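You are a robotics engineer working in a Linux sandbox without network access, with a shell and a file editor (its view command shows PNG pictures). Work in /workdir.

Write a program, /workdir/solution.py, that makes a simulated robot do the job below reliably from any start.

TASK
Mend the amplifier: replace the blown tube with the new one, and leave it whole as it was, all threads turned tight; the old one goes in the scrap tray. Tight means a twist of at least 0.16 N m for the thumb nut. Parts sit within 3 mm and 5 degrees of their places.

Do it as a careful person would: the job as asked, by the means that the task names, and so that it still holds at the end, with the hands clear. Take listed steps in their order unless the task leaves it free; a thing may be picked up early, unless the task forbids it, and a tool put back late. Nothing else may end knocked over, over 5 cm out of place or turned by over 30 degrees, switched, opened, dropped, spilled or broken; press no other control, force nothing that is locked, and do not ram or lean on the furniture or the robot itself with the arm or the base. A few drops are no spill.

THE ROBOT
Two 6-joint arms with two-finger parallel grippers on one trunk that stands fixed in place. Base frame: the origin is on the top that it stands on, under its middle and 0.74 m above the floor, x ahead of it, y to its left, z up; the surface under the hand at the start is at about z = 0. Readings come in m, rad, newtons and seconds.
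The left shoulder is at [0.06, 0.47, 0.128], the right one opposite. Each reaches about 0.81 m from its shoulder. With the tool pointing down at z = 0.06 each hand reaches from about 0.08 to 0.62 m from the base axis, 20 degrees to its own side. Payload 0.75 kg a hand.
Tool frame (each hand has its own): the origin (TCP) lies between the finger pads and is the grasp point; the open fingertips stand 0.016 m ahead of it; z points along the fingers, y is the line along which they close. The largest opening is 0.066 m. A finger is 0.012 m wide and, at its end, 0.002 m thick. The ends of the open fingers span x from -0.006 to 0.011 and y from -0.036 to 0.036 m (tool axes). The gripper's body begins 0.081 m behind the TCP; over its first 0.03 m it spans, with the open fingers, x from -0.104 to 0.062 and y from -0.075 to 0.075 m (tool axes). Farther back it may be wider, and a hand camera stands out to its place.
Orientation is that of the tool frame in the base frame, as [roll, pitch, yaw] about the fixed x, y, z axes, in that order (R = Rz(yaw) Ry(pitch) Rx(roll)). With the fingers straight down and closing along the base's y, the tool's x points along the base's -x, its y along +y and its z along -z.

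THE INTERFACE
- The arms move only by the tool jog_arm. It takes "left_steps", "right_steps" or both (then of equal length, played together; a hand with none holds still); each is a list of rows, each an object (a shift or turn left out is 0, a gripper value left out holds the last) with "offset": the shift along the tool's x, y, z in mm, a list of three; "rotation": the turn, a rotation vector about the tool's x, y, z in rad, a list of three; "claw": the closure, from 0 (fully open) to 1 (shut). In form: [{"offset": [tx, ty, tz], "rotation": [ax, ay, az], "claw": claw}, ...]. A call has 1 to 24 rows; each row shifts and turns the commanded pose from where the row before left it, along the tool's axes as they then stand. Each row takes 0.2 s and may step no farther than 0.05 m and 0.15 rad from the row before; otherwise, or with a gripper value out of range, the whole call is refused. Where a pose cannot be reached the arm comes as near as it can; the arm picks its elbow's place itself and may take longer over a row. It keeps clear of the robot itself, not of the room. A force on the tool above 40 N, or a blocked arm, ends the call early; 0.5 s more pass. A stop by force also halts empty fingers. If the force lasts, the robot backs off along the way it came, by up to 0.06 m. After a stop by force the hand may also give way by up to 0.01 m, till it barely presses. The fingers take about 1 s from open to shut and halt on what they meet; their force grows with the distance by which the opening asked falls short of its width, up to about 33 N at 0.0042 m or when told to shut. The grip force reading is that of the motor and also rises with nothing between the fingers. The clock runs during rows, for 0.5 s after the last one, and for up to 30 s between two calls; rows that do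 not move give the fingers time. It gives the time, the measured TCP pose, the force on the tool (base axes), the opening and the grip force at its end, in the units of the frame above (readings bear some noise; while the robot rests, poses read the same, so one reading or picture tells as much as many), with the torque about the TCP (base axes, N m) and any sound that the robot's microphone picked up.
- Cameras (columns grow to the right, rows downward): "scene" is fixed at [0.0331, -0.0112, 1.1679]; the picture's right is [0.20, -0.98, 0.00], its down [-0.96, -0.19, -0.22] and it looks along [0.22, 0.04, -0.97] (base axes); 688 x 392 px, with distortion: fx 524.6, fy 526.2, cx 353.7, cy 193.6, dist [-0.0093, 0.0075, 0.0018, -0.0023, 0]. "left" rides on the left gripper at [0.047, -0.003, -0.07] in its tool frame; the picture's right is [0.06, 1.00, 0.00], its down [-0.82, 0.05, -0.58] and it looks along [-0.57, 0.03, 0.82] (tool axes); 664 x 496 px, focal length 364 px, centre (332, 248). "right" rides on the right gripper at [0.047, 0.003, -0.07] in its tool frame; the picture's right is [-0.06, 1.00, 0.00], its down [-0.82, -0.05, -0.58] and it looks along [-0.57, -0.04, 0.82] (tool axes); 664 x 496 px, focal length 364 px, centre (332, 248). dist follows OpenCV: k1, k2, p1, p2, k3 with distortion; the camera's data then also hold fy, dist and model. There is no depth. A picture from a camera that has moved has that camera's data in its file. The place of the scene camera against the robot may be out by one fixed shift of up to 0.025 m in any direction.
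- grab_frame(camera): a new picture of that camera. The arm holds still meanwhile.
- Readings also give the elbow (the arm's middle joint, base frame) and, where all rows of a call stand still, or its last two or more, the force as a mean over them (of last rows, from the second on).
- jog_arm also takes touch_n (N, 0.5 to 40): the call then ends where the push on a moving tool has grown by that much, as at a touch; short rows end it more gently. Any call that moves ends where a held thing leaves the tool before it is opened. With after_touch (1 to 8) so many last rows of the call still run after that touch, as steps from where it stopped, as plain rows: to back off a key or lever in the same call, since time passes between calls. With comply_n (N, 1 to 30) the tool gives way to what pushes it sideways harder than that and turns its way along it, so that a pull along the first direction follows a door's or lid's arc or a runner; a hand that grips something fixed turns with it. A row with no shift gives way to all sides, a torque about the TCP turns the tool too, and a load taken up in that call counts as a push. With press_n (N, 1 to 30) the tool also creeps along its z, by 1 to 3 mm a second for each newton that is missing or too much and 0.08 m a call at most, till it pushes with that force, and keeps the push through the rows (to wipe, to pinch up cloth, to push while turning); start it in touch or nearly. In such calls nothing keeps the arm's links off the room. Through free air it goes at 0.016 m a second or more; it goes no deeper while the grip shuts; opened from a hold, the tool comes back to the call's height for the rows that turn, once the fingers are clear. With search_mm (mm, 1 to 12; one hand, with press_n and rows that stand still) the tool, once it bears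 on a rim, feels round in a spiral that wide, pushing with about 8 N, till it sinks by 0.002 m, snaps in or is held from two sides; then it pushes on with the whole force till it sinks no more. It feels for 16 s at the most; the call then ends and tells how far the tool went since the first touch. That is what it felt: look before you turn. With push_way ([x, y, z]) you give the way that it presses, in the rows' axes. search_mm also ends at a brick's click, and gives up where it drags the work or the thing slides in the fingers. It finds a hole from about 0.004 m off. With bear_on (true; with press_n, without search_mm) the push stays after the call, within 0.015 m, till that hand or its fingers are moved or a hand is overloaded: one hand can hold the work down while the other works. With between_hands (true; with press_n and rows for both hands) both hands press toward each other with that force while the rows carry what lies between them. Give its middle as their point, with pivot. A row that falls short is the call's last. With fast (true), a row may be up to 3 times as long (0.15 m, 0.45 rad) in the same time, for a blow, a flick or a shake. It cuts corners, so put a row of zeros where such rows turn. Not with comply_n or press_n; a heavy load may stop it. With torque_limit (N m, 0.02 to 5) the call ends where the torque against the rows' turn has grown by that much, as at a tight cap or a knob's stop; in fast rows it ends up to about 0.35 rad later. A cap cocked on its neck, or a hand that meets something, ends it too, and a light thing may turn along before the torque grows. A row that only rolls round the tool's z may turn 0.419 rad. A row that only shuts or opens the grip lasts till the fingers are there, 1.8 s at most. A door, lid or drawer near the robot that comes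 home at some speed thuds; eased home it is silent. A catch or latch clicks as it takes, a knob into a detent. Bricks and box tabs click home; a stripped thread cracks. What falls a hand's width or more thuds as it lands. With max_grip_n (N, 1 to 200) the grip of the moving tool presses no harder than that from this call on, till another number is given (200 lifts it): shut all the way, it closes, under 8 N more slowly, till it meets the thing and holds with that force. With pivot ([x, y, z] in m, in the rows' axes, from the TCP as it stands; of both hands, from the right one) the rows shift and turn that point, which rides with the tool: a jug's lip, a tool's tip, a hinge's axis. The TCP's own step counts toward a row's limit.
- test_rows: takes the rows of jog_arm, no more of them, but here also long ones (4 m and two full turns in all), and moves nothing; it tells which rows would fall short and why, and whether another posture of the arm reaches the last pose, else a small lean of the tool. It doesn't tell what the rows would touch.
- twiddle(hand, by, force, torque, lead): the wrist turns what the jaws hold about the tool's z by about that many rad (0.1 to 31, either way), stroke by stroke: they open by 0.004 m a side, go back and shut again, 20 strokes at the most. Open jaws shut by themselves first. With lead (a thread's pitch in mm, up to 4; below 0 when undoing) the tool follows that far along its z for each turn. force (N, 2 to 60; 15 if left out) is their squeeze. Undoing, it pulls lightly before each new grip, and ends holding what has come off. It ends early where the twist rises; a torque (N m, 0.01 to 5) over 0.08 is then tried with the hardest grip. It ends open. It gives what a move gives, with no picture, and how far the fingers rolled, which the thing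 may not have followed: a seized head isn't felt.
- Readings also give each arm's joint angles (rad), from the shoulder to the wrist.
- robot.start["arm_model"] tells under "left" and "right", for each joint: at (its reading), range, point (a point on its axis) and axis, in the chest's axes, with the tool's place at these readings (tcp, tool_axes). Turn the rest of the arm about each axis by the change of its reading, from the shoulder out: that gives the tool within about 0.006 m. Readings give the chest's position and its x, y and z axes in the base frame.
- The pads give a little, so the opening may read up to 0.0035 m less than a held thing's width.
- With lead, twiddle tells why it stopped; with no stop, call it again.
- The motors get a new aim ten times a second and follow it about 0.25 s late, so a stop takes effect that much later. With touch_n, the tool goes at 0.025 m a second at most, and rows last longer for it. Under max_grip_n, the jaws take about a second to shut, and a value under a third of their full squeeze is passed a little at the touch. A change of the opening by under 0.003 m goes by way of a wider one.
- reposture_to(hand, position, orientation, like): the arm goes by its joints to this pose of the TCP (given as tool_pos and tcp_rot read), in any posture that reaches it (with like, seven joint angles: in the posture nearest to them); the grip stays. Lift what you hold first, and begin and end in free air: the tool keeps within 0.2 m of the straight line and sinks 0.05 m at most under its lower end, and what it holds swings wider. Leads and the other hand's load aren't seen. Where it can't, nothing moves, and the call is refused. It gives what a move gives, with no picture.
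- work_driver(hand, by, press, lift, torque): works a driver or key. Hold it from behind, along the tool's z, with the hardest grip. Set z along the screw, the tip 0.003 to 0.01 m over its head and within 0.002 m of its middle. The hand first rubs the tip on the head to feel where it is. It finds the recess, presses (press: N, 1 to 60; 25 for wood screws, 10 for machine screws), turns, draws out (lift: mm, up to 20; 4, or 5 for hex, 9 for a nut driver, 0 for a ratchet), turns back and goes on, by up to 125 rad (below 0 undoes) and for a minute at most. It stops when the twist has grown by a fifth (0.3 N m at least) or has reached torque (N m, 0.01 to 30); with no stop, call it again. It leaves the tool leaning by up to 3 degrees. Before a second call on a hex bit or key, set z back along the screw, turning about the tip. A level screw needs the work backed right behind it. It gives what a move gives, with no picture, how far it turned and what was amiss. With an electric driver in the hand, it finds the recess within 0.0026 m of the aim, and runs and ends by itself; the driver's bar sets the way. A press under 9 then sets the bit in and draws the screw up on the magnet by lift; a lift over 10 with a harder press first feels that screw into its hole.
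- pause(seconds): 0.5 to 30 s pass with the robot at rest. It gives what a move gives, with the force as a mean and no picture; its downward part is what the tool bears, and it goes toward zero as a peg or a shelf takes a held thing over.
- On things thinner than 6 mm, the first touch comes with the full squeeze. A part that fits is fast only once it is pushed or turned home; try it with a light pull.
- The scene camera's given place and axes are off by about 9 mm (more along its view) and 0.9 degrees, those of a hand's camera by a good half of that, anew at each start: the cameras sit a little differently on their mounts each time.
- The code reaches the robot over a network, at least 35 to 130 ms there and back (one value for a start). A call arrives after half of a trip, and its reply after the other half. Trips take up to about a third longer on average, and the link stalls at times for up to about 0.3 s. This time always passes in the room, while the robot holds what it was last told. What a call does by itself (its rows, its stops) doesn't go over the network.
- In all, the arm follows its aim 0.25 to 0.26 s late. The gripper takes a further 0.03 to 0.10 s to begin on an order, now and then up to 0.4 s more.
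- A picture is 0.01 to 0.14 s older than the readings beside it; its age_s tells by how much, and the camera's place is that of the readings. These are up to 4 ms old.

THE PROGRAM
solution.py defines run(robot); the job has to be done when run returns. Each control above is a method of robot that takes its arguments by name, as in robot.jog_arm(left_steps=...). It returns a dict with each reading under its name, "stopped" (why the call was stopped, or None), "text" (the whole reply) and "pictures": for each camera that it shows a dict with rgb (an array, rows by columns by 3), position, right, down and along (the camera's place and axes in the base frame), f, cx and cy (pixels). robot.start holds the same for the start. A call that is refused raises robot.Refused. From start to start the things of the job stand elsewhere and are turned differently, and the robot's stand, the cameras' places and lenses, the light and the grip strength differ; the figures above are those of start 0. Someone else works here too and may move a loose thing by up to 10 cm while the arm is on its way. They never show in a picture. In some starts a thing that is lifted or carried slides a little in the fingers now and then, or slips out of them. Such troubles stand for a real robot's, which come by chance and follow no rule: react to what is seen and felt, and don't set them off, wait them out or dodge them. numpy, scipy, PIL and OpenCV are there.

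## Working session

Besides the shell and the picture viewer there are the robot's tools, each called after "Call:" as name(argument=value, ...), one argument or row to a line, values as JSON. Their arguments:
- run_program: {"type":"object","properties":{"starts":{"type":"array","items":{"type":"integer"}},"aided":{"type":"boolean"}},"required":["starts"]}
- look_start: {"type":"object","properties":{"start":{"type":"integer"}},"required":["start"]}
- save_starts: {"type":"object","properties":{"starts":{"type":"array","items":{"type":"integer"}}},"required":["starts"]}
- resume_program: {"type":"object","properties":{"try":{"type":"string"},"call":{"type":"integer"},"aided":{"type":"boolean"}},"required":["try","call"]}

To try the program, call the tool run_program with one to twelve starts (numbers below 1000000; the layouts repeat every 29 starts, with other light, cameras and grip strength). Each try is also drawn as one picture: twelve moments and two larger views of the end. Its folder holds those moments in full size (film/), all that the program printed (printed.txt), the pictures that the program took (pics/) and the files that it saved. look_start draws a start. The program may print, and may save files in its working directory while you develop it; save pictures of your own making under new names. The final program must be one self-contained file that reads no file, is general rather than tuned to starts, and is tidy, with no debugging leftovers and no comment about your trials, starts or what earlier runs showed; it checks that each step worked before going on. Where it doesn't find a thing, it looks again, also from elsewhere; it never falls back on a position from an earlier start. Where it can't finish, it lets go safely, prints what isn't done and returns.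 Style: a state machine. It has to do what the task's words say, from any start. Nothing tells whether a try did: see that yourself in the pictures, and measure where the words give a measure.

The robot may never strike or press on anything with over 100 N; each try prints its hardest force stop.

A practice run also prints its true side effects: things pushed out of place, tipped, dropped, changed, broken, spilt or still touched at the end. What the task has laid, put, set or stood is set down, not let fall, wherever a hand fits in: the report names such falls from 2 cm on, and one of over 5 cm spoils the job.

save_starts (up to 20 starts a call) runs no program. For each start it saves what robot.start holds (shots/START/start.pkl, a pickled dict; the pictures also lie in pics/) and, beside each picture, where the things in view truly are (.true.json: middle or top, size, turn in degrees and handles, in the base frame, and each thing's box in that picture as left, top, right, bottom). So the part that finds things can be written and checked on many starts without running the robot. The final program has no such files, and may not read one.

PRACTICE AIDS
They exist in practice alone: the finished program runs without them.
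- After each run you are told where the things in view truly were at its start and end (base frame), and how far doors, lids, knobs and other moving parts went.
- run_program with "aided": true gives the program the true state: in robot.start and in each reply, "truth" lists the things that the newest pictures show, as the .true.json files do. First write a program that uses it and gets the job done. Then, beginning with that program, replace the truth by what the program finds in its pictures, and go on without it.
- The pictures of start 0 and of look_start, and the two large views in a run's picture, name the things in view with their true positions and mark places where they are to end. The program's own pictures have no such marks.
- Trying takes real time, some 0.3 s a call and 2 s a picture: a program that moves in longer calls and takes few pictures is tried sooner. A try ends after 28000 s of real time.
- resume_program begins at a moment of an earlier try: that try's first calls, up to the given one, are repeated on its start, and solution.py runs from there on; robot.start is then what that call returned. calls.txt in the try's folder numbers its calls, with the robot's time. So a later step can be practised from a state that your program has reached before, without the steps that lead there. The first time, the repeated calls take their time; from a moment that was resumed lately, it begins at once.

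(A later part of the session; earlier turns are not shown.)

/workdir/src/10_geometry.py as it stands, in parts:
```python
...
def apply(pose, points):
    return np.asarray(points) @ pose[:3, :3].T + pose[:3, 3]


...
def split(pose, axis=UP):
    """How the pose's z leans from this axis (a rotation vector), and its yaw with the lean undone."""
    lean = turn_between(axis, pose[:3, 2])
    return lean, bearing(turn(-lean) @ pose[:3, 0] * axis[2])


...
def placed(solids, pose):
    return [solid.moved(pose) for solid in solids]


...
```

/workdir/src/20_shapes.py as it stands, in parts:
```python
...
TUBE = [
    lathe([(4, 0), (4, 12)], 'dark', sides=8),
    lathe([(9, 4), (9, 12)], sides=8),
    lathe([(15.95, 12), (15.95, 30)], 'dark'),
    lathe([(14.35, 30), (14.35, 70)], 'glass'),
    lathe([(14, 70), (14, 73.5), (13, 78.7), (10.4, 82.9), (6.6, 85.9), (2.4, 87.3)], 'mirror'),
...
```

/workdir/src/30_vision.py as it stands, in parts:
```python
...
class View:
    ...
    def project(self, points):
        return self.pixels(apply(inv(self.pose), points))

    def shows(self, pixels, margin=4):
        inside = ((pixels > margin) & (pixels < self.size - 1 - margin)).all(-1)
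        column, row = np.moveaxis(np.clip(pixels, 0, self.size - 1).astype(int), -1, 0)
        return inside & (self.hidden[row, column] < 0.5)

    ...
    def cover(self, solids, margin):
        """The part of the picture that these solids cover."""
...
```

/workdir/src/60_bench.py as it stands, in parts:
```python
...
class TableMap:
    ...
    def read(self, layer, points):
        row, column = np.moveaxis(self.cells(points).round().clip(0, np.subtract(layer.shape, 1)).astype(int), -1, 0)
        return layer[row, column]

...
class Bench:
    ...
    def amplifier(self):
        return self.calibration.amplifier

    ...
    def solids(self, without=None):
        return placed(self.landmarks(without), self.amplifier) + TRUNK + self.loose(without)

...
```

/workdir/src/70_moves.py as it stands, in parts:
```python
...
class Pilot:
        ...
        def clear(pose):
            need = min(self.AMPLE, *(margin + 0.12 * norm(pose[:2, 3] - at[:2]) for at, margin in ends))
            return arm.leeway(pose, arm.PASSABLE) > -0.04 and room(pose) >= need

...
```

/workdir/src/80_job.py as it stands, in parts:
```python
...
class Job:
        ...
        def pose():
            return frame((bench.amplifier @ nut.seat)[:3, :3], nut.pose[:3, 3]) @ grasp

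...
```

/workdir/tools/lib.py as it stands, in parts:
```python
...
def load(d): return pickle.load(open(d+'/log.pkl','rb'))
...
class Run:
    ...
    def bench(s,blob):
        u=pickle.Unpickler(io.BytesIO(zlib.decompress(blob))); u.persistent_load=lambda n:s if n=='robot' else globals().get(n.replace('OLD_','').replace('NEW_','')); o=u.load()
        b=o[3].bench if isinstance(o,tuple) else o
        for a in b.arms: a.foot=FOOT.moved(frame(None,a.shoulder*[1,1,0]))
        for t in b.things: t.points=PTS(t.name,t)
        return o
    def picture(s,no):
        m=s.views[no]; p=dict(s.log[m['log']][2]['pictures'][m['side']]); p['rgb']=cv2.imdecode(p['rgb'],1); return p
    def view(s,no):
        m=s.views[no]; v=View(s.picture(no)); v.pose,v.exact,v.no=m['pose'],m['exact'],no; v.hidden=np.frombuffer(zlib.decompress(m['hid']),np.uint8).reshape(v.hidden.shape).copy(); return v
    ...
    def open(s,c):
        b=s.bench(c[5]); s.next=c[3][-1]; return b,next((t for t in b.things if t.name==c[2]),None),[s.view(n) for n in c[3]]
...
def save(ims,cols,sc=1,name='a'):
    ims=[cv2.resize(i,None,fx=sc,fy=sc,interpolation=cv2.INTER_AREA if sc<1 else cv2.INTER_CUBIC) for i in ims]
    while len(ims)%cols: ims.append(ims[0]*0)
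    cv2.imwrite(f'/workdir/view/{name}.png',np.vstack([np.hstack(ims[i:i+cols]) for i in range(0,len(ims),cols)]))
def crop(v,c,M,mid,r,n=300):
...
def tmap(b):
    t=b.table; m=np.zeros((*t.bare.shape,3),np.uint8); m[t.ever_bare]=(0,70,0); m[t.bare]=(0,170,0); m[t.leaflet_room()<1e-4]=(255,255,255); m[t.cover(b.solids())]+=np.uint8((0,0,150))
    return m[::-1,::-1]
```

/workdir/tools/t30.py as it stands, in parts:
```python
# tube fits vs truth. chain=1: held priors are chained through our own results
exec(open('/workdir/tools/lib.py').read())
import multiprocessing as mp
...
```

View /workdir/view/a.png

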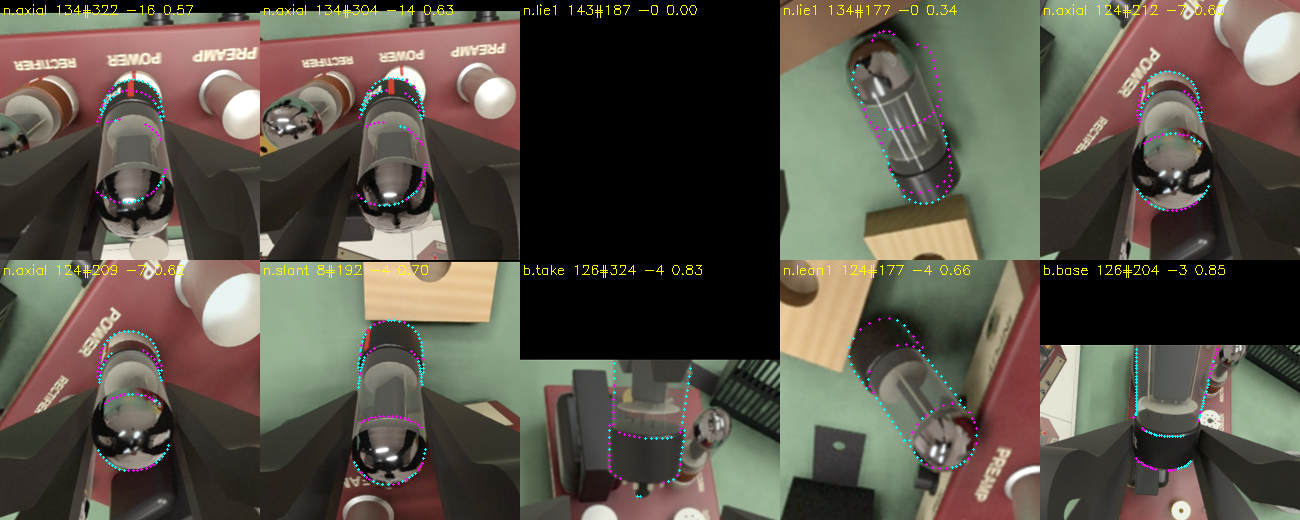

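```bash
cd /workdir; W=190 tools/seg '023*124' 170 268 | grep -v 'look/align' | cut -c1-200
```

```text
#170 t366 r 1 | [333.1 157.5 55.3][14.6 -55.2] hd 14.9 F[-1 -7 0] Tz0.05 w35.6
#171 t369 r 9 | [333.0 159.5 137.4][17.4 -57.7] hd 13.1 F[0 -2 -2] Tz0.07 w35.6
#172 t370 l 5 | [337.7 234.0 283.2][-14.7 -2.9] hd -80.6 F[-2 1 -3] Tz0.02 w66.1
#173 t374 l 14 | [220.6 467.6 282.5][-0.6 -1.4] hd 0.1 F[0 -0 1] Tz0.02 w66.1
#174 t378 r 19 | [217.4 -470.5 275.6][0.7 -0.9] hd -0.5 F[-1 1 -3] Tz0.00 w35.6
#175   f77 overview/align 0.83 n115 chi0.2
#175   locate blown tube: ok f78 0.85/0.50 n46 of1 [132.6 247.4 16.3][8.7 -57.2] yaw 9.0 d2.4mm 5.4deg TRUE-est[-4.8 -4.8 -19.7] yaw 12 tilt 92
=== #175 find new tube
#176 t382 l 14 | [177.2 51.7 138.6][-13.0 -2.7] hd -79.9 F[-1 3 -1] Tz0.04 w66.1
#177   locate new tube: ok f80 0.49/0.33 n22 of1 [-90.2 82.1 4.1][-3.3 28.0] yaw 2.8 d2.5mm 1.9deg unmarked TRUE-est[0.6 -3.6 -4.9] yaw 28 tilt 35
#178 t387 l 21 | [152.1 -21.2 143.3][10.1 -11.6] hd 39.4 F[-0 6 -2] Tz-0.04 w66.1
#179   locate new tube: ok f82 0.53/0.44 n52 of1 [-92.3 84.8 0.1][5.5 29.4] yaw 33.4 d5.3mm 33.8deg TRUE-est[1.8 0.2 -0.3] yaw 28 tilt 35
=== #179 pick new tube
#180 t391 l 15 | [216.9 466.5 282.6][-0.4 -1.4] hd 0.1 F[-1 1 -2] Tz0.00 w66.1
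#181 t395 r 15 | [189.4 2.9 117.6][1.6 10.8] hd -9.9 F[-2 -4 -1] Tz-0.04 w35.6
#182 t396 r 1 | [188.9 2.6 118.3][1.5 10.9] hd -9.9 F[-2 -4 -1] Tz0.00 w46.5
#183   locate new tube: ok f84 0.57/0.44 n31 of1 [-92.9 85.6 -0.1][6.4 31.8] yaw 34.7 d1.0mm 2.9deg TRUE-est[0.8 0.1 1.0] yaw 28 tilt 35
#184 t398 r 5 | [193.6 -2.4 97.8][2.9 13.6] hd -9.3 F[-0 -2 -1] Tz-0.05 w46.5
#185 t400 r 6 | [193.3 -2.4 57.6][3.7 14.1] hd -9.2 F[-2 -2 -0] Tz-0.01 w46.5
#186 t401 r 3 | [194.0 -0.7 56.9][3.3 14.3] hd -9.1 F[-2 -3 -0] Tz-0.08 w46.5
#187 t402 r 2 g=200 | [194.6 -0.4 56.7][3.4 14.1] hd -9.1 F[-0 0 1] Tz0.01 w27.4
#188 t404 r 8 | [194.8 -1.9 68.3][2.8 14.1] hd -9.4 F[-1 -2 -2] Tz-0.03 w27.4
#189 t406 r 4 | [194.8 -1.0 77.9][3.1 14.1] hd -9.4 F[2 6 -1] Tz0.03 w27.4
#190   gauge new tube: ok f86 0.54/0.39 n42 of1 [-83.2 83.3 12.7][3.9 22.2] yaw 34.8 d11.7mm 9.9deg TRUE-est[-0.4 -0.4 0.6] yaw 31 tilt 23
=== #190 plug_in new tube
#191 t408 r 7 | [195.1 -4.8 171.6][2.8 14.1] hd -9.7 F[0 1 -0] Tz0.01 w27.4
#192 t411 r 10 | [250.9 -77.8 178.0][-4.6 -5.9] hd -44.5 F[1 2 0] Tz-0.04 w27.4
#193   gauge new tube: ok f88 0.65/0.31 n32 of1 [-3.3 2.1 111.8][0.8 0.4] yaw 0.5 d1.2mm 0.8deg TRUE-est[1.0 -0.4 -2.8] yaw -2 tilt 1
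#194 t413 r 6 | [253.4 -79.5 146.1][-5.1 -6.1] hd -45.0 F[-0 1 0] Tz-0.02 w27.4
#195 t414 r 3 | [253.6 -79.0 141.8][-5.5 -5.9] hd -45.0 F[-1 -0 0] Tz0.02 w27.4
#196 t415 r 3 | [253.6 -79.0 142.2][-5.4 -6.0] hd -45.0 F[2 2 -1] Tz0.04 w27.4
#197 t417 r 3 | [253.3 -79.8 141.6][-5.7 -5.9] hd -45.0 F[1 2 0] Tz0.04 w27.4
#198   gauge new tube: ok f90 0.63/0.26 n39 of1 [0.3 -0.9 74.0][0.1 0.2] yaw 0.9 d0.2mm 0.9deg TRUE-est[0.6 0.0 -3.0] yaw -3 tilt 0
#199 t418 r 3 | [252.6 -79.7 144.1][-6.0 -6.2] hd -46.1 F[0 2 0] Tz0.01 w27.4
#200 t419 r 3 | [252.6 -78.9 143.8][-5.6 -6.0] hd -45.9 F[-1 -2 -1] Tz0.04 w27.4
#201 t420 r 3 | [253.7 -79.4 142.2][-6.3 -6.1] hd -45.7 F[1 -1 -0] Tz0.00 w27.4
#202 t422 r 3 | [252.7 -78.8 142.3][-5.9 -5.9] hd -45.7 F[1 4 -0] Tz-0.02 w27.4
#203   gauge new tube: ok f92 0.57/0.27 n37 of1 [0.1 0.4 74.0][0.1 -0.1] yaw 0.6 d0.2mm 0.7deg TRUE-est[1.0 -0.3 -3.0] yaw -4 tilt 0
#204 t424 r 5 | [253.3 -79.1 141.4][-6.0 -6.0] hd -46.2 F[-1 -1 0] Tz0.01 w27.4
#205 t425 r 4 | [253.4 -77.9 139.8][-5.7 -6.0] hd -46.2 F[1 0 0] Tz0.00 w27.4
#206 t426 r 4 | [253.8 -77.9 139.5][-5.7 -6.1] hd -46.2 F[-0 3 8] Tz-0.03 w27.4
#207 t427 r 1 | [253.8 -77.9 139.5][-5.7 -6.1] hd -46.2 F[0 0 -1] Tz0.02 w27.4
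#208 t436 r 8 press_n=12  search_mm=3 | [246.2 -71.5 130.1][-5.4 -6.5] hd -45.9 F[0 -2 1] Tz0.02 w27.4 went: [-0.0083, 0.0054, -0.0094] stopped in row 8 (right hand): it sank and bears again
#209   gauge new tube: ok f94 0.59/0.39 n37 of1 [-1.2 1.4 58.9][-4.4 -4.0] yaw -2.2 d9.2mm 6.5deg TRUE-est[-0.7 1.3 1.3] yaw -8 tilt 11
#210 t438 r 8 press_n=12  | [245.3 -72.1 129.5][-4.8 -6.7] hd -45.7 F[-2 -6 13] Tz-0.03 w27.4
#211 t441 r 8 press_n=18  | [245.1 -72.5 128.8][-4.7 -6.8] hd -45.8 F[-3 -7 21] Tz-0.03 w27.4
#212   gauge new tube: ok f96 0.60/0.39 n32 of1 [1.5 -0.2 59.1][-4.9 -6.2] yaw 0.7 d3.0mm 3.6deg TRUE-est[-1.7 1.5 1.4] yaw -8 tilt 11
#213 t442 r 1 | [246.4 -69.9 120.2][-4.5 -6.9] hd -45.9 F[1 1 2] Tz0.02 w46.2
#214 t444 r 6 | [246.6 -69.3 148.0][-5.6 -6.5] hd -45.6 F[1 2 -0] Tz0.00 w46.2
#215   locate new tube: ok f98 0.57/0.28 n40 of1 [0.4 0.2 60.5][0.5 0.2] yaw 6.2 d1.8mm 10.0deg TRUE-est[-0.6 0.2 -1.5] yaw 0 tilt 0
=== #215 pick new tube
#216 t447 r 10 | [254.5 -79.8 186.4][0.4 0.1] hd 6.4 F[1 1 -0] Tz-0.03 w46.2
#217 t448 r 1 | [254.5 -79.8 186.4][0.4 0.1] hd 6.4 F[0 2 -0] Tz-0.02 w46.2
#218   locate new tube: ok f100 0.62/0.59 n47 of1 [0.9 0.1 59.4][-0.2 -0.8] yaw 0.8 d1.2mm 5.5deg TRUE-est[-0.3 -0.3 -0.4] yaw 0 tilt 0
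#219 t450 r 5 | [256.0 -78.4 170.7][0.0 -0.9] hd 1.1 F[1 2 1] Tz0.02 w46.2
#220 t452 r 7 | [255.9 -78.6 126.0][-0.2 -0.7] hd 1.1 F[-1 -3 -1] Tz-0.03 w46.2
#221 t453 r 2 g=200 | [255.9 -78.6 126.0][-0.2 -0.7] hd 1.1 F[-1 -2 0] Tz0.00 w27.4
#222 t456 r 9 | [254.1 -78.4 141.1][-0.3 -0.7] hd 1.2 F[0 -0 -3] Tz-0.01 w27.4
#223 t457 r 4 | [254.1 -78.3 150.6][-0.4 -0.7] hd 1.2 F[-0 -1 -2] Tz0.00 w27.4
#224   gauge new tube: ok f102 0.72/0.42 n46 of1 [-1.3 -1.2 83.8][-1.3 0.3] yaw -0.6 d1.3mm 1.8deg TRUE-est[0.1 0.2 -0.8] yaw 0 tilt 1
=== #224 plug_in new tube
#225 t459 r 3 | [255.2 -78.5 142.0][0.9 -0.9] hd 1.5 F[1 4 2] Tz-0.03 w27.4
#226 t460 r 3 | [255.2 -79.4 140.8][0.7 -1.0] hd 1.8 F[2 1 -0] Tz-0.01 w27.4
#227   gauge new tube: ok f104 0.68/0.51 n42 of1 [-0.8 0.3 76.0][-0.1 0.2] yaw 0.5 d0.2mm 0.3deg TRUE-est[-0.4 0.6 -1.0] yaw 1 tilt 1
#228 t462 r 3 | [254.2 -78.8 140.4][1.2 -1.0] hd 1.8 F[2 5 0] Tz0.03 w27.4
#229 t463 r 3 | [255.5 -80.3 140.7][0.5 -1.2] hd 1.3 F[-2 -3 -2] Tz0.04 w27.4
#230 t464 r 3 | [255.8 -79.7 141.8][0.7 -1.4] hd 1.7 F[0 0 -1] Tz0.00 w27.4
#231 t465 r 3 | [255.6 -80.1 139.8][0.7 -1.4] hd 1.7 F[0 -0 -1] Tz0.00 w27.4
#232   gauge new tube: ok f106 0.68/0.51 n42 of1 [0.9 -0.5 74.0][-0.1 -0.1] yaw 0.2 d0.2mm 0.1deg TRUE-est[-0.8 0.4 0.0] yaw 0 tilt 1
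#233 t467 r 3 | [254.9 -78.7 141.5][1.0 -1.1] hd 1.3 F[1 2 -0] Tz-0.03 w27.4
#234 t468 r 3 | [254.9 -78.6 140.9][1.1 -1.1] hd 1.3 F[1 2 -0] Tz0.00 w27.4
#235 t469 r 3 | [254.6 -79.1 140.9][0.9 -1.0] hd 1.3 F[1 4 -0] Tz-0.02 w27.4
#236 t471 r 3 | [255.8 -80.7 140.2][0.7 -1.5] hd 1.2 F[0 0 -2] Tz0.00 w27.4
#237   gauge new tube: ok f108 0.69/0.50 n43 of1 [0.8 -2.0 74.3][-0.2 -0.3] yaw 0.1 d0.1mm 0.4deg TRUE-est[-0.5 -0.1 -0.3] yaw 0 tilt 1
#238 t472 r 3 | [254.5 -80.3 142.6][0.7 -1.1] hd 1.2 F[-2 -3 -2] Tz-0.02 w27.4
#239 t473 r 3 | [255.1 -79.0 141.3][0.9 -1.2] hd 1.0 F[0 3 1] Tz-0.01 w27.4
#240   gauge new tube: ok f110 0.65/0.48 n40 of1 [0.1 0.6 75.3][0.1 0.0] yaw -0.7 d0.1mm 0.6deg TRUE-est[-0.1 0.5 -0.3] yaw 0 tilt 1
#241 t475 r 4 | [255.3 -78.9 139.6][0.9 -1.2] hd 1.7 F[-0 1 -0] Tz0.01 w27.4
#242 t477 r 4 | [255.4 -78.5 136.2][0.8 -1.1] hd 1.7 F[0 0 -0] Tz-0.04 w27.4
#243 t478 r 3 | [255.7 -78.0 135.9][0.9 -1.2] hd 1.7 F[2 3 -1] Tz0.00 w27.4
#244 t479 r 4 | [256.0 -77.3 135.1][1.4 -1.4] hd 1.7 F[1 3 4] Tz-0.02 w27.4
#245 t480 r 1 | [256.0 -77.3 135.1][1.4 -1.4] hd 1.7 F[2 4 0] Tz-0.01 w27.4
#246 t489 r 8 press_n=12  search_mm=3 | [259.4 -83.5 134.0][2.6 -2.2] hd 1.4 F[3 0 8] Tz-0.01 w27.4 went: [0.0036, -0.0068, 0.0]
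#247   gauge new tube: ok f112 0.68/0.51 n42 of1 [6.2 -1.9 69.3][2.0 -1.1] yaw -0.3 d0.1mm 0.2deg TRUE-est[-0.4 0.4 -0.3] yaw 0 tilt 3
#248   gauge new tube: ok f114 0.71/0.53 n44 of1 [6.2 -1.9 69.3][2.0 -1.1] yaw -0.5 d0.0mm 0.1deg TRUE-est[-0.4 0.4 -0.3] yaw 0 tilt 3
#249 t492 r 7 | [253.2 -85.2 139.2][1.5 -1.6] hd 1.6 F[-1 -1 -1] Tz-0.02 w27.4
=== #249 plug_in new tube
#250 t493 r 4 | [248.7 -81.1 135.9][-0.1 -0.9] hd 2.3 F[-2 -4 2] Tz0.00 w27.4
#251 t494 r 4 | [254.3 -78.3 140.6][0.8 -1.1] hd 1.9 F[-2 -1 -0] Tz-0.01 w27.4
#252 t496 r 3 | [255.9 -80.0 139.7][0.7 -1.1] hd 1.8 F[2 4 1] Tz0.03 w27.4
#253 t497 r 3 | [255.6 -80.6 138.3][0.6 -1.0] hd 1.8 F[2 3 1] Tz-0.01 w27.4
#254   gauge new tube: ok f116 0.66/0.49 n41 of1 [-0.2 -1.4 72.4][-0.3 0.2] yaw 0.5 d0.1mm 0.5deg TRUE-est[0.0 0.3 -0.4] yaw 1 tilt 0
#255 t498 r 3 | [255.1 -80.8 137.8][0.7 -1.0] hd 1.5 F[1 4 1] Tz0.00 w27.4
#256 t500 r 5 | [254.5 -81.0 135.7][0.7 -1.0] hd 1.4 F[0 0 2] Tz0.03 w27.4
#257 t501 r 4 | [255.0 -80.0 133.0][0.9 -1.1] hd 1.4 F[0 -0 -0] Tz0.01 w27.4
#258 t503 r 4 | [254.9 -80.1 130.1][0.9 -1.1] hd 1.4 F[-0 -0 -2] Tz-0.02 w27.4
#259 t504 r 4 | [254.9 -80.1 128.1][0.8 -1.1] hd 1.4 F[-0 1 -1] Tz-0.05 w27.4
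#260 t505 r 4 | [255.1 -79.7 124.3][1.0 -1.2] hd 1.4 F[0 0 1] Tz-0.01 w27.4 heard: snap
#261 t507 r 4 | [255.1 -79.7 124.3][1.0 -1.2] hd 1.4 F[-1 -0 4] Tz-0.02 w27.4
#262 t508 r 4 | [255.1 -79.7 124.3][1.0 -1.2] hd 1.4 F[0 -0 10] Tz0.02 w27.4
#263 t509 r 1 | [255.1 -79.7 124.3][1.0 -1.2] hd 1.4 F[-0 0 2] Tz0.01 w27.4
#264   gauge new tube: ok f118 0.70/0.51 n42 of1 [0.1 -0.2 59.5][0.4 -0.2] yaw 0.3 d1.0mm 0.4deg TRUE-est[0.1 0.6 -1.5] yaw 0 tilt 1
#265 t510 r 1 | [255.4 -79.9 124.2][1.0 -1.2] hd 1.4 F[1 0 0] Tz-0.01 w45.4
#266 t512 r 7 | [255.4 -80.1 166.5][0.3 -0.9] hd 1.4 F[0 2 -1] Tz-0.01 w45.4
#267   locate new tube: ok f120 0.65/0.56 n52 of1 [0.8 -0.2 57.7][-0.2 -0.5] yaw 0.9 d1.9mm 0.9deg TRUE-est[-0.4 0.0 0.3] yaw 0 tilt 0
=== #267 pick cage
#268 t514 r 3 | [255.7 -80.3 192.4][-0.1 -0.7] hd 1.3 F[0 1 -1] Tz0.00 w45.4
```

```bash
cd /workdir; cat > tools/plugs.py <<'EOF'
import glob,re,sys
for d in sorted(glob.glob('/workdir/runs/'+sys.argv[1])):
    try: T=open(d+'/dev.txt').read()
    except: continue
    o=[]
    for seg in T.split('=== ')[1:]:
        if seg.split()[1]!='plug_in': continue
        s='S' if 'search_mm' in seg else 'p'
        m=re.search(r'went: \[(.*?)\]',seg)
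        ok='+' if re.search(r'w4\d\.\d',seg) else '-'
        snap='*' if 'snap' in seg else ''
        o.append(seg.split()[0]+s+ok+snap+(str([round(float(x)*1000) for x in m[1].split(',')]) if m else ''))
    print(d.split('/')[-1],*o)
EOF
python3 tools/plugs.py '02[013]*'
```

```text
020_start0 #192S- #202S+*
020_start1 #192S- #203S+*
020_start2 #209S+*
021_start10
021_start13 #211p+*
021_start18
021_start27
021_start3 #187p+*
021_start4
021_start5
021_start7 #223p+*
021_start8
021_start9 #202S- #218S- #232p+*
023_start1000 #193p+*
023_start120 #258S+*
023_start121
023_start124 #190S+ #224S- #249p+*
023_start126
023_start134 #301p+ #319p- #332p- #351p- #362p- #382p- #390p-
023_start143 #225p+*
023_start54321 #234p+*
```

```bash
cd /workdir; for a in "020*t0 192 215" "021*t9 202 232" "023*134 296 335"; do set -- $a; echo "--- $1"; tools/seg "$1" $2 $3 | grep -E 'gauge|locate|press|===|snap' | cut -c1-210; done
```

```text
--- 020*t0
#192   gauge new tube: ok f84 0.63/0.63 n46 of1 [-203.4 161.8 23.4][-1.4 -1.6] yaw 70.6 d2.1mm 1.9deg TRUE-est[-1.3 2.1 -0.2] yaw 71 tilt 2
=== #192 plug_in new tube
#194   gauge new tube: ok f86 0.61/0.31 n43 of1 [-2.1 -2.8 106.0][0.2 0.3] yaw 0.1 d0.8mm 0.5deg TRUE-est[0.9 -0.1 -2.7] yaw 0 tilt 1
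#199   gauge new tube: ok f88 0.63/0.41 n43 of1 [-0.3 0.7 75.4][0.5 -0.1] yaw 0.0 d0.5mm 0.3deg TRUE-est[0.4 0.7 -3.2] yaw 0 tilt 1
#200 t446 r 8 press_n=12 search_mm=3  | [301.7 -129.0 137.9][2.6 -2.1] hd 0.0 F[-2 -5 8] Tz-0.02 w27.6 went: [-0.0012, -0.001, -0.0001]
#201   gauge new tube: ok f90 0.62/0.42 n43 of1 [0.5 2.1 72.6][1.5 -1.2] yaw -0.5 d0.2mm 0.1deg TRUE-est[1.4 0.1 -3.3] yaw 0 tilt 2
=== #202 plug_in new tube
#204   gauge new tube: ok f92 0.60/0.33 n44 of1 [-4.1 2.7 103.7][-0.0 0.5] yaw -0.1 d0.6mm 0.2deg TRUE-est[0.6 0.2 -2.5] yaw 0 tilt 0
#207   gauge new tube: ok f94 0.68/0.41 n46 of1 [-1.4 0.2 75.9][-0.0 0.1] yaw 0.4 d0.5mm 0.3deg TRUE-est[0.3 -0.2 -3.6] yaw 0 tilt 0
#210   gauge new tube: ok f96 0.65/0.42 n44 of1 [0.1 1.0 75.1][0.3 -0.1] yaw -0.2 d0.0mm 0.1deg TRUE-est[1.0 0.2 -2.8] yaw 0 tilt 1
#212   gauge new tube: ok f98 0.65/0.44 n44 of1 [-0.7 -0.2 75.0][0.1 0.1] yaw 0.5 d0.0mm 0.3deg TRUE-est[0.6 0.2 -3.7] yaw 0 tilt 0
#213 t468 r 8 press_n=12 search_mm=4  | [301.7 -128.5 126.8][0.7 -1.9] hd -0.1 F[-0 0 4] Tz0.02 w27.6 went: [-0.0021, -0.0021, -0.0111] heard: snap stopped in row 8 (right hand): it sank and bears aga
#214   gauge new tube: ok f100 0.62/0.41 n42 of1 [-0.4 -0.5 61.3][-0.6 -0.4] yaw -0.4 d0.4mm 0.3deg TRUE-est[0.8 0.1 -3.0] yaw 0 tilt 0
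--- 021*t9
#202   gauge new tube: ok f93 0.76/0.59 n60 of1 [-129.1 181.8 37.0][-0.3 -0.2] yaw -75.2 d1.2mm 0.6deg TRUE-est[0.2 -2.0 -2.0] yaw -74 tilt 1
=== #202 plug_in new tube
#206   gauge new tube: ok f95 0.61/0.30 n52 of1 [0.9 -4.2 105.5][0.1 0.6] yaw 1.5 d0.8mm 1.5deg TRUE-est[-0.4 0.3 -0.4] yaw 1 tilt 1
#209   gauge new tube: ok f97 0.70/0.43 n56 of1 [-0.4 0.4 75.6][0.3 0.7] yaw -0.7 d0.2mm 0.6deg TRUE-est[-0.1 -0.1 -0.6] yaw -1 tilt 1
#215 t461 r 8 press_n=12  search_mm=3 | [153.8 -77.0 133.4][2.0 -1.8] hd -0.8 F[1 3 10] Tz0.03 w27.5 went: [0.0031, -0.0034, -0.0001]
#216   gauge new tube: ok f99 0.60/0.36 n50 of1 [4.9 4.0 69.4][2.1 -0.4] yaw 0.2 d0.2mm 0.6deg TRUE-est[-0.6 -0.4 -0.4] yaw -1 tilt 3
#217   gauge new tube: ok f101 0.60/0.37 n49 of1 [5.0 3.9 69.5][2.1 -0.7] yaw 0.1 d0.2mm 0.3deg TRUE-est[-0.5 -0.3 -0.5] yaw -1 tilt 3
=== #218 plug_in new tube
#223   gauge new tube: ok f103 0.71/0.42 n57 of1 [-0.2 -0.4 74.7][-0.3 0.1] yaw -0.8 d0.3mm 0.7deg TRUE-est[-0.9 0.2 -0.7] yaw -1 tilt 1
#229 t486 r 8 press_n=12  search_mm=3 | [144.0 -69.4 133.6][2.2 -1.9] hd -0.3 F[-1 0 10] Tz-0.03 w27.5 went: [-0.0062, 0.0053, -0.0002]
#230   gauge new tube: ok f105 0.63/0.22 n54 of1 [-4.7 11.7 69.9][1.7 -1.1] yaw 0.0 d0.8mm 0.7deg TRUE-est[-0.4 -0.4 -0.9] yaw 0 tilt 3
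#231   gauge new tube: ok f107 0.61/0.23 n52 of1 [-4.7 11.7 69.8][1.6 -1.2] yaw 0.1 d0.1mm 0.1deg TRUE-est[-0.4 -0.4 -0.8] yaw 0 tilt 3
=== #232 plug_in new tube
--- 023*134
#301   gauge new tube: ok f289 0.51/0.15 n35 of1 [77.1 93.9 206.4][64.8 -6.2] yaw 48.3 d3.1mm 4.1deg TRUE-est[3.7 -1.2 6.1] yaw 63 tilt 52
=== #301 plug_in new tube
#304   gauge new tube: ok f291 0.56/0.26 n30 of1 [-1.1 -3.9 103.4][-1.0 -0.1] yaw -1.5 d0.3mm 1.2deg TRUE-est[6.2 1.1 3.6] yaw -2 tilt 16
#309   gauge new tube: ok f293 0.51/0.28 n32 of1 [-0.6 -0.5 74.2][-0.1 0.2] yaw 0.0 d0.3mm 0.1deg TRUE-est[6.5 1.4 2.8] yaw 0 tilt 16
#317 t688 r 8 press_n=12  | [154.3 -74.7 130.7][2.7 3.5] hd 0.4 F[1 2 13] Tz0.04 w26.7
#318   gauge new tube: ok f295 0.46/0.23 n29 of1 [3.5 8.6 64.0][2.4 -0.5] yaw 0.0 d0.9mm 0.3deg TRUE-est[6.9 1.2 4.0] yaw 0 tilt 16
=== #319 plug_in new tube
#322   gauge new tube: ok f297 0.56/0.31 n35 of1 [-0.0 -0.6 74.7][-0.4 1.1] yaw -0.3 d0.5mm 1.0deg TRUE-est[6.2 1.3 3.3] yaw 0 tilt 17
#330 t705 r 8 press_n=12  | [158.3 -78.7 129.5][1.5 2.2] hd 0.0 F[1 -4 12] Tz0.06 w26.5
#331   gauge new tube: ok f299 0.48/0.28 n32 of1 [3.3 2.8 64.1][1.4 2.7] yaw 1.7 d5.4mm 4.2deg TRUE-est[7.6 1.3 2.0] yaw 1 tilt 23
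=== #332 plug_in new tube
```

```bash
cd /workdir; sed -i 's/th.local=None; FITS/th.local=None; th.sure=False; FITS/' tools/t31.py; timeout 575 python3 tools/t31.py 2>&1 | tail -4
```

```text
1954 337 231.585125207901
```

```bash
cd /workdir; cat > tools/t32.py <<'EOF'
exec(open('/workdir/tools/lib.py').read())
O=pickle.load(open('/tmp/cands.pkl','rb'))
O=[o for o in O if o['score']>0.45 and o['merit']>0.2 and o['count']>=12]
best={}
for o in O:
    k=(o['run'],o['no'],*np.round(o['pose'][:3,3]/.06)) if o['err']>14 else (o['run'],o['no'])
    if k not in best or o['score']+o['merit']>best[k]['score']+best[k]['merit']: best[k]=o
O=list(best.values())
T=[o for o in O if o['err']<14]; F=[o for o in O if o['err']>45]; M=[o for o in O if 14<=o['err']<=45]
print(len(T),len(M),len(F))
for n,S in (('true',T),('mid',M),('false',F)):
    for sc in (0,1):
        A=np.array([(o['score'],o['merit'],o['count']) for o in S if (o['side']=='scene')==sc])
        if len(A): print(n,'scene' if sc else 'hand',len(A),*[np.round(np.percentile(A[:,i],(0,10,50,90,100)),2).tolist() for i in range(3)])
R={}
def cr(o,n=160):
    if o['run'] not in R: R.clear(); R[o['run']]=Run(o['run'])
    r=R[o['run']]; v=r.view(o['no']); im=crop(v,inv(r.views[o['no']]['amp']@o['pose'])@v.pose,TUBE,np.array([0,0,.044]),.075,n)
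    cv2.putText(im,'%.2f %.2f %d'%(o['score'],o['merit'],o['count']),(2,12),0,.42,(0,255,255)); return im
F.sort(key=lambda o:-o['score']-o['merit'])
L=sorted(F[:32],key=lambda o:o['run'])+sorted(sorted(T,key=lambda o:o['score']+o['merit'])[:16],key=lambda o:o['run'])
save([cr(o) for o in L],8)
EOF
python3 tools/t32.py 2>&1 | tail
```

```text
172 185 391
true hand 78 [0.54, 0.63, 0.74, 0.84, 0.89] [0.34, 0.39, 0.49, 0.56, 0.59] [17.0, 25.7, 46.5, 63.6, 74.0]
true scene 94 [0.47, 0.64, 0.82, 0.93, 0.96] [0.35, 0.48, 0.57, 0.64, 0.65] [15.0, 23.0, 39.0, 55.0, 61.0]
mid hand 44 [0.46, 0.48, 0.55, 0.62, 0.86] [0.25, 0.3, 0.36, 0.47, 0.54] [14.0, 19.0, 26.0, 35.7, 40.0]
mid scene 141 [0.46, 0.62, 0.77, 0.96, 1.0] [0.28, 0.37, 0.46, 0.56, 0.6] [13.0, 21.0, 29.0, 49.0, 52.0]
false hand 217 [0.45, 0.48, 0.57, 0.74, 1.0] [0.21, 0.25, 0.32, 0.46, 0.6] [12.0, 13.0, 18.0, 26.0, 39.0]
false scene 174 [0.45, 0.52, 0.63, 0.82, 1.0] [0.21, 0.27, 0.38, 0.52, 0.6] [12.0, 14.0, 20.0, 31.0, 39.0]
```

View /workdir/view/a.png

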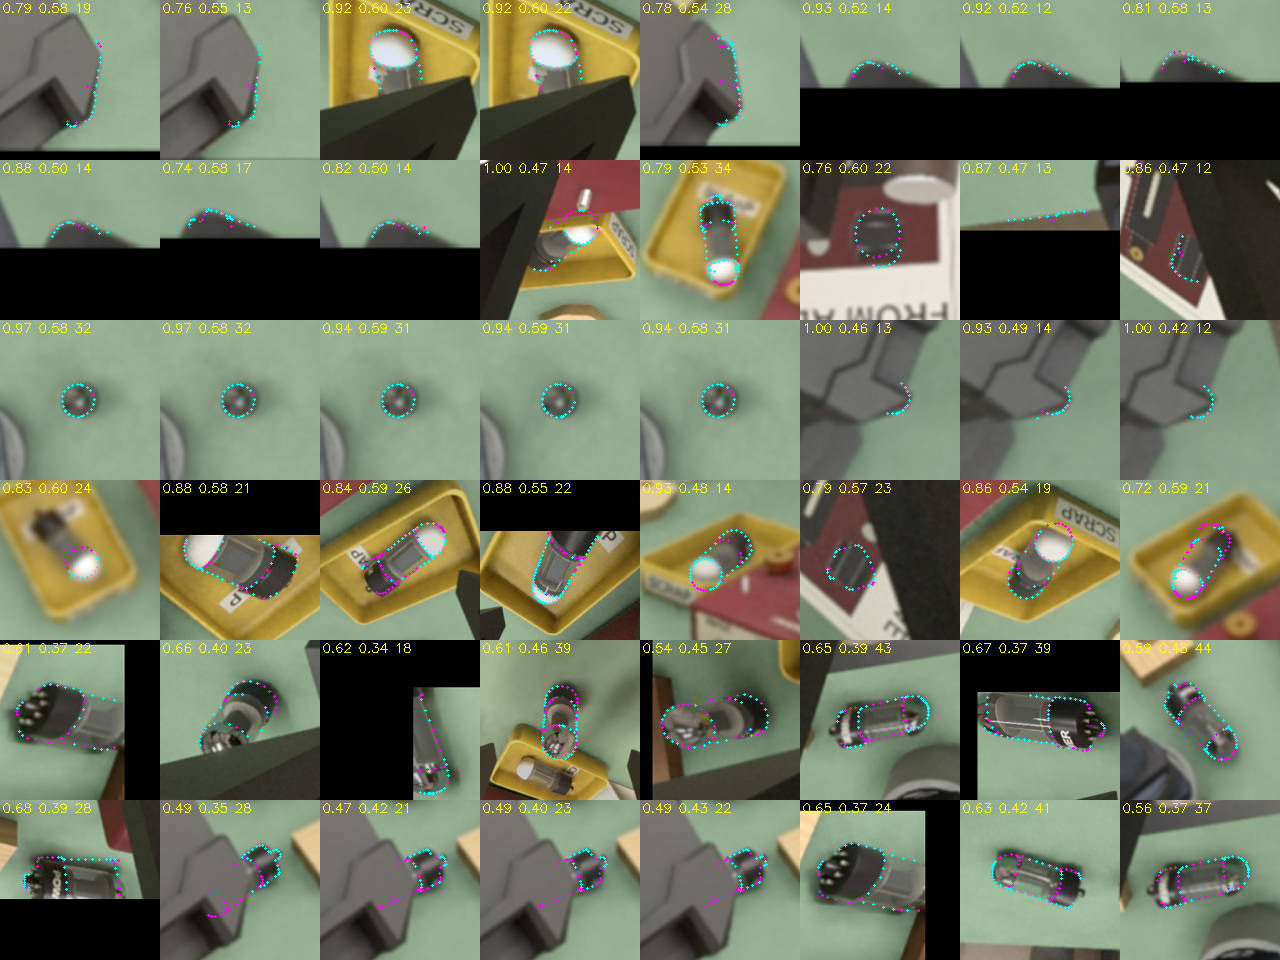

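```bash
cd /workdir; cat > tools/t33.py <<'EOF'
exec(open('/workdir/tools/lib.py').read())
O=pickle.load(open('/tmp/cands.pkl','rb'))
O=[o for o in O if o['score']>0.45 and o['merit']>0.2 and o['count']>=12]
for run,G in itertools.groupby(O,lambda o:o['run']):
    r=Run(run)
    for no,H in itertools.groupby(G,lambda o:o['no']):
        c=[c for c in r.cases if c[1] in('look','overview') and c[3][0]==no][0]; b=r.bench(c[5])
        v=r.view(no); v.pose=b.amplifier@inv(r.views[no]['amp'])@v.pose; known=v.cover(b.solids(b.new),1)
        for o in H:
            P=b.amplifier@o['pose']; S=placed(TUBE,P); k=v.focal/norm(P[:3,3]-v.pose[:3,3])
            ring=(v.cover(S,int(3+.012*k))>v.cover(S,int(1+.004*k)))&(v.hidden==0)
            o['ring']=np.maximum(v.maps['green'],known)[ring].mean() if ring.any() else 0
            o['vis']=v.shows(v.project(apply(P,b.new.points))).mean()
            dome=(v.cover(S[-1:],0)>v.hidden); o['white']=v.maps['white'][dome].mean() if dome.any() else 0
            base=(v.cover(S[2:3],0)>v.hidden+v.cover(S[3:],0)); o['dark']=v.maps['dark'][base].mean() if base.sum()>20 else -1
            o['at']=P[:3,3]
pickle.dump(O,open('/tmp/cands2.pkl','wb'))
EOF
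python3 tools/t33.py 2>&1 | tail; cat > tools/t34.py <<'EOF'
exec(open('/workdir/tools/lib.py').read())
O=pickle.load(open('/tmp/cands2.pkl','rb'))
kind=lambda o:'unk' if o['err']==999 and o['old']>45 else 'true' if o['err']<14 else 'mid' if o['err']<45 else 'old' if o['old']<10 else 'old~' if o['old']<45 else 'false'
for k in ('true','mid','old','old~','false','unk'):
    S=[o for o in O if kind(o)==k]
    print(k,len(S),*[n+str(np.round(np.percentile([o[n] for o in S if o[n]>=0],(0,5,25,50,75,95,100)),2).tolist()).replace(' ','') for n in ('ring','vis','white','dark')])
EOF
python3 tools/t34.py 2>&1 | tail; python3 - <<'EOF'
import json,glob
for s in (4,8):
  t=json.load(open(glob.glob(f'/workdir/shots/{s}/pics/*scene.true.json')[0])); t=t['things'] if isinstance(t,dict) else t
  print([x for x in t if x['name']=='new tube']); 
print([x['name'] for x in t])
EOF
```

```text
    result = _quantile(arr,
                       quantiles=q,
    ...<2 lines>...
                       out=out,
                       weights=wgt)
    slices_having_nans = np.isnan(arr[-1, ...])
                                  ~~~^^^^^^^^^
IndexError: index -1 is out of bounds for axis 0 with size 0
[{'name': 'new tube', 'centre': [0.091, 0.033, 0.016], 'size': [0.032, 0.032, 0.086], 'yaw': -6.0, 'tilt': 92, 'foot_top_z': [-0.007, 0.038], 'box': [363, 280, 391, 308]}]
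[{'name': 'new tube', 'centre': [0.178, 0.004, 0.039], 'size': [0.032, 0.032, 0.086], 'yaw': -54.0, 'tilt': 33, 'foot_top_z': [-0.01, 0.087], 'box': [350, 226, 368, 251]}]
['tube cage', 'new tube', 'thumb nut', 'thumb nut', 'scrap tray inside', 'tube amplifier', 'tuner washer', 'tuner nut', 'tuner washer', 'tuner nut', 'peg board', 'bass neck', 'amplifier leaflet', 'tube rest', 'bass neck leaflet', 'bass tuner']
```

```bash
cd /workdir; python3 tools/t34.py 2>&1 | head -5;  python3 - <<'EOF'
import json,glob,numpy as np
R={}
for s in range(29):
  seen={}
  for f in glob.glob(f'/workdir/shots/{s}/pics/*.true.json'):
    t=json.load(open(f)); t=t['things'] if isinstance(t,dict) else t
    for x in t: seen[x['name'],tuple(x.get('centre',x.get('top',[0,0,0])))]=x
  for (n,c),x in seen.items(): R.setdefault(n,[]).append((*c,x.get('yaw',0),*x['size'],x['foot_top_z'][1] if 'foot_top_z' in x else 0))
for n,A in R.items():
  A=np.array(A); print(n,len(A),'min',A.min(0).round(3).tolist(),'max',A.max(0).round(3).tolist())
EOF
```

```text
true 400 ring[0.66,0.81,0.96,1.0,1.0,1.0,1.0] vis[0.32,0.61,1.0,1.0,1.0,1.0,1.0] white[0.0,0.0,0.0,0.01,0.03,0.07,0.18] dark[0.0,0.0,0.18,0.52,0.69,0.86,0.98]
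mid 241 ring[0.57,0.7,0.85,0.9,1.0,1.0,1.0] vis[0.29,1.0,1.0,1.0,1.0,1.0,1.0] white[0.0,0.0,0.0,0.0,0.01,0.08,0.18] dark[0.0,0.0,0.08,0.47,0.69,0.84,0.93]
old 26 ring[0.39,0.46,0.55,0.6,0.84,0.98,1.0] vis[0.48,0.63,0.72,0.83,1.0,1.0,1.0] white[0.3,0.31,0.5,0.57,0.75,0.77,0.86] dark[0.45,0.46,0.56,0.72,0.85,0.9,0.93]
old~ 31 ring[0.0,0.13,0.57,0.76,0.86,0.93,0.98] vis[0.28,0.38,0.97,1.0,1.0,1.0,1.0] white[0.0,0.0,0.01,0.33,0.55,0.68,0.79] dark[0.0,0.0,0.08,0.33,0.57,0.72,0.83]
false 503 ring[0.0,0.0,0.02,0.59,0.9,1.0,1.0] vis[0.11,0.24,0.52,1.0,1.0,1.0,1.0] white[0.0,0.0,0.0,0.02,0.22,0.7,1.0] dark[0.0,0.0,0.02,0.39,0.75,0.93,1.0]
tube cage 29 min [0.147, -0.23, 0.123, -90.0, 0.28, 0.058, 0.131, 0.189] max [0.297, -0.08, 0.123, -90.0, 0.28, 0.058, 0.131, 0.189]
new tube 29 min [0.01, -0.143, 0.015, -156.0, 0.032, 0.032, 0.086, 0.036] max [0.299, 0.268, 0.043, 176.0, 0.032, 0.032, 0.086, 0.087]
thumb nut 58 min [0.147, -0.356, 0.068, -90.0, 0.025, 0.025, 0.015, 0.075] max [0.297, 0.046, 0.068, -90.0, 0.025, 0.025, 0.015, 0.075]
scrap tray inside 29 min [0.242, 0.005, 0.004, -90.0, 0.08, 0.13, 0.0] max [0.392, 0.155, 0.004, -90.0, 0.08, 0.13, 0.0]
tuner washer 44 min [0.188, 0.355, 0.016, 90.0, 0.025, 0.025, 0.002, 0.017] max [0.338, 0.545, 0.016, 90.0, 0.025, 0.025, 0.002, 0.017]
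tuner nut 46 min [0.226, 0.355, 0.012, 90.0, 0.019, 0.022, 0.007, 0.015] max [0.376, 0.545, 0.012, 90.0, 0.019, 0.022, 0.007, 0.015]
tube amplifier 29 min [0.181, -0.23, 0.062, -90.0, 0.3, 0.173, 0.124, 0.124] max [0.331, -0.08, 0.062, -90.0, 0.3, 0.173, 0.124, 0.124]
peg board 23 min [0.207, 0.415, 0.01, -90.0, 0.16, 0.076, 0.02, 0.02] max [0.357, 0.565, 0.01, -90.0, 0.16, 0.076, 0.02, 0.02]
bass tuner 22 min [0.215, 0.537, 0.027, -90.0, 0.037, 0.066, 0.054, 0.054] max [0.365, 0.691, 0.027, -90.0, 0.037, 0.066, 0.054, 0.054]
bass neck 23 min [0.317, 0.416, 0.016, -90.0, 0.528, 0.088, 0.031, 0.031] max [0.467, 0.566, 0.016, -90.0, 0.528, 0.088, 0.031, 0.031]
amplifier leaflet 23 min [0.419, -0.319, 0.133, -101.0, 0.42, 0.193, 0.265, 0.265] max [0.624, 0.001, 0.133, -80.0, 0.42, 0.193, 0.265, 0.265]
bass neck leaflet 15 min [0.49, 0.46, 0.133, -90.0, 0.42, 0.193, 0.265, 0.265] max [0.641, 0.56, 0.133, -90.0, 0.42, 0.193, 0.265, 0.265]
rectifier tube 24 min [0.147, -0.286, 0.102, -90.0, 0.032, 0.032, 0.086, 0.145] max [0.297, -0.136, 0.102, -90.0, 0.032, 0.032, 0.086, 0.145]
blown tube 26 min [0.147, -0.23, 0.102, -90.0, 0.032, 0.032, 0.086, 0.145] max [0.297, -0.08, 0.102, -90.0, 0.032, 0.032, 0.086, 0.145]
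scrap tray 6 min [0.242, 0.155, 0.016, -90.0, 0.09, 0.14, 0.032, 0.032] max [0.342, 0.155, 0.016, -90.0, 0.09, 0.14, 0.032, 0.032]
tube rest 7 min [0.064, 0.031, 0.01, -100.0, 0.07, 0.06, 0.02, 0.02] max [0.197, 0.165, 0.01, -90.0, 0.07, 0.06, 0.02, 0.02]
```

```bash
cd /workdir; cat > tools/t34.py <<'EOF'
exec(open('/workdir/tools/lib.py').read())
O=pickle.load(open('/tmp/cands2.pkl','rb'))
kind=lambda o:'unk' if o['err']==999 and o['old']>45 else 'true' if o['err']<14 else 'mid' if o['err']<45 else 'old' if o['old']<10 else 'old~' if o['old']<45 else 'false'
G=[o for o in O if o['score']>.5 and o['merit']>.3 and o['ring']>.62 and o['vis']>.5 and o['white']<.24]
W=[max(g,key=lambda o:o['score']+o['merit']+.1*(o['pose'][2,2]>.99)) for k,g in itertools.groupby(G,lambda o:(o['run'],o['no']))]
print(collections.Counter((o['side']=='scene',kind(o)) for o in W))
R={}
def cr(o,n=160):
    if o['run'] not in R: R.clear(); R[o['run']]=Run(o['run'])
    r=R[o['run']]; v=r.view(o['no']); im=crop(v,inv(r.views[o['no']]['amp']@o['pose'])@v.pose,TUBE,np.array([0,0,.044]),.075,n)
    cv2.putText(im,'%.2f %.2f %d e%d'%(o['score'],o['merit'],o['count'],o['err']),(2,12),0,.42,(0,255,255)); cv2.putText(im,'%s#%d'%(o['run'][9:],o['call']),(2,n-4),0,.42,(0,255,255)); return im
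L=[]
for k in ('false','mid'):
    S=[o for o in W if kind(o).startswith(k) or k=='false' and kind(o)[:3]=='old']; S=list({(o['run'],o['side'],*np.round(o['at']/.05)):o for o in S}.values())
    L+=sorted(sorted(S,key=lambda o:-o['score']-o['merit'])[:16],key=lambda o:o['run'])
save([cr(o) for o in L],8)
EOF
python3 tools/t34.py 2>&1 | tail
```

```text
Counter({(True, 'true'): 84, (False, 'true'): 71, (True, 'false'): 17, (True, 'mid'): 13, (False, 'false'): 7, (True, 'old~'): 2, (False, 'old~'): 1})
```

View /workdir/view/a.png

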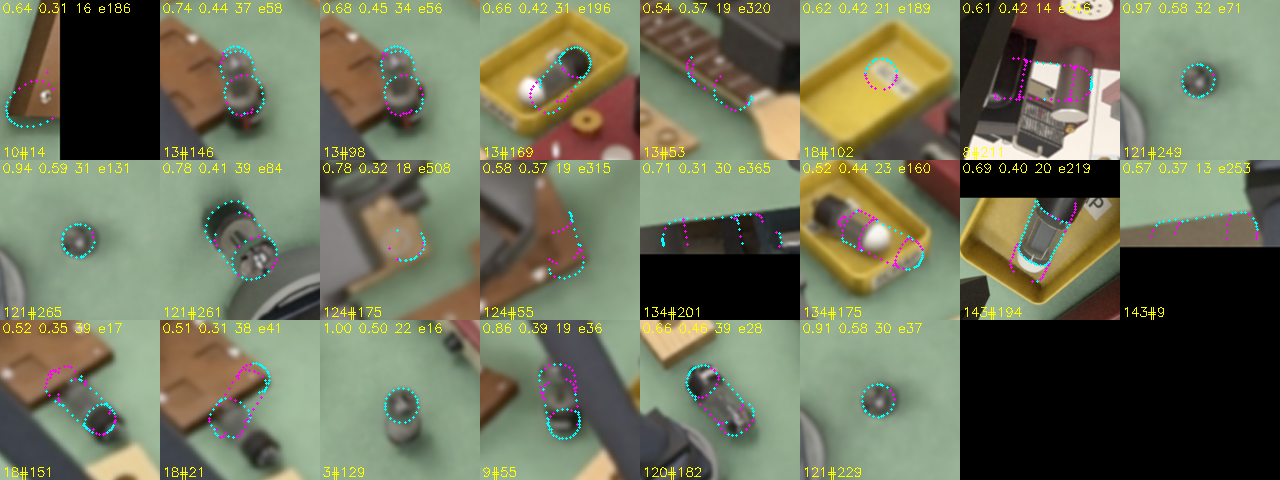

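```bash
cd /workdir; grep -n -B3 -A1 'TROUBLE' runs/023*134/dev.txt | grep -v align | cut -c1-220 | head -24; cat > /tmp/a.py <<'EOF'
exec(open('/workdir/tools/lib.py').read())
r=Run('023*134'); S=[s for s in r.snaps if s[1]=='find'][0]; job=r.bench(S[2])[3]; b=job.bench
m=cv2.resize(tmap(b),(664,403)); im=r.picture(0)['rgb'][...,::-1][:,:664]
f=sorted(glob.glob(r.d+'/film/*'));print([x.split('/')[-1] for x in f])
g=cv2.resize(cv2.imread(f[-1]),(664,403)); h=cv2.resize(cv2.imread(f[0]),(664,403))
cv2.imwrite('/workdir/view/a.png',np.vstack([np.hstack([m,cv2.resize(im,(664,403))]),np.hstack([g,h])]))
EOF
python3 /tmp/a.py 2>&1 | tail
```

```text
225-#181   locate new tube: ok f100 0.77/0.29 n20 of7 [359.2 -559.3 17.0][78.5 47.9] yaw 1.4 d746.3mm 121.0deg unmarked TRUE-est[-433.1 933.9 -0.5] yaw 266 tilt 92 (0.7s)
226-#182 t410 l jog 14 | [216.6 467.8 277.9][-0.3 -0.1] hd 0.2 F[-1 1 -3] Tz0.00 w65.9
227-#183 t413 r jog 13 | [470.4 -667.9 131.5][10.6 -8.0] hd 35.3 F[-2 1 5] Tz-0.24 w35.6 stopped in row 12 (right hand): the force on the tool passed its limit at 75 N (the readings are from after the stop); the commande
228:!!! TROUBLE the right hand was stopped: stopped in row 12 (right hand): the force on the tool passed its limit at 75 N (the readings are from after the stop); the commanded pose is now the measured one
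229-=== #183 recover new tube
--
234-=== #187 find new tube
235-#188 t419 r jog 6 | [489.9 -690.8 127.8][5.5 -14.6] hd 19.6 F[-7 4 7] Tz-0.24 w38.6
236-#189 t420 r jog 1 | [490.0 -678.8 129.3][6.2 -14.0] hd 18.7 F[1 0 1] Tz-0.05 w58.7 stopped in row 1 (right hand): the force on the tool passed its limit at 40 N (the readings are from after the stop); the commanded p
237:!!! TROUBLE the right hand was stopped: stopped in row 1 (right hand): the force on the tool passed its limit at 40 N (the readings are from after the stop); the commanded pose is now the measured one
238-=== #189 recover new tube
--
448-#347 t728 r jog 8 press_n=12 push_way=[0.03278696631147505, -0.00603828598616558, 0.9994441224713062] | [162.9 -80.6 125.5][1.6 -2.9] hd -2.1 F[4 -2 11] Tz0.03 w26.5
450-#348   gauge new tube: FAIL f305 0.35/0.25 n23 of2  (0.2s)
451:!!! TROUBLE the new tube cannot be made out in the hand
452-=== #348 recover new tube
--
464-#358 t740 r jog 3 | [152.2 -80.0 135.5][-0.6 -8.4] hd -3.3 F[0 1 -0] Tz0.03 w26.5
466-#359   gauge new tube: FAIL f311 0.39/0.31 n27 of2  (0.2s)
467:!!! TROUBLE the new tube cannot be made out in the hand
468-=== #359 recover new tube
--
490-#378 t765 r jog 8 press_n=12 push_way=[0.14162838698228875, -0.012161749165573006, 0.9898451858033297] | [164.4 -81.8 115.2][1.3 -9.0] hd -3.7 F[2 -1 9] Tz0.03 w26.2
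492-#379   gauge new tube: FAIL f320 0.41/0.29 n35 of2  (0.2s)
['00_0s.png', '01_63s.png', '02_112s.png', '03_183s.png', '04_293s.png', '05_390s.png', '06_482s.png', '07_630s.png', '08_744s.png', '09_793s.png', '10_843s.png', '11_944s.png']
```

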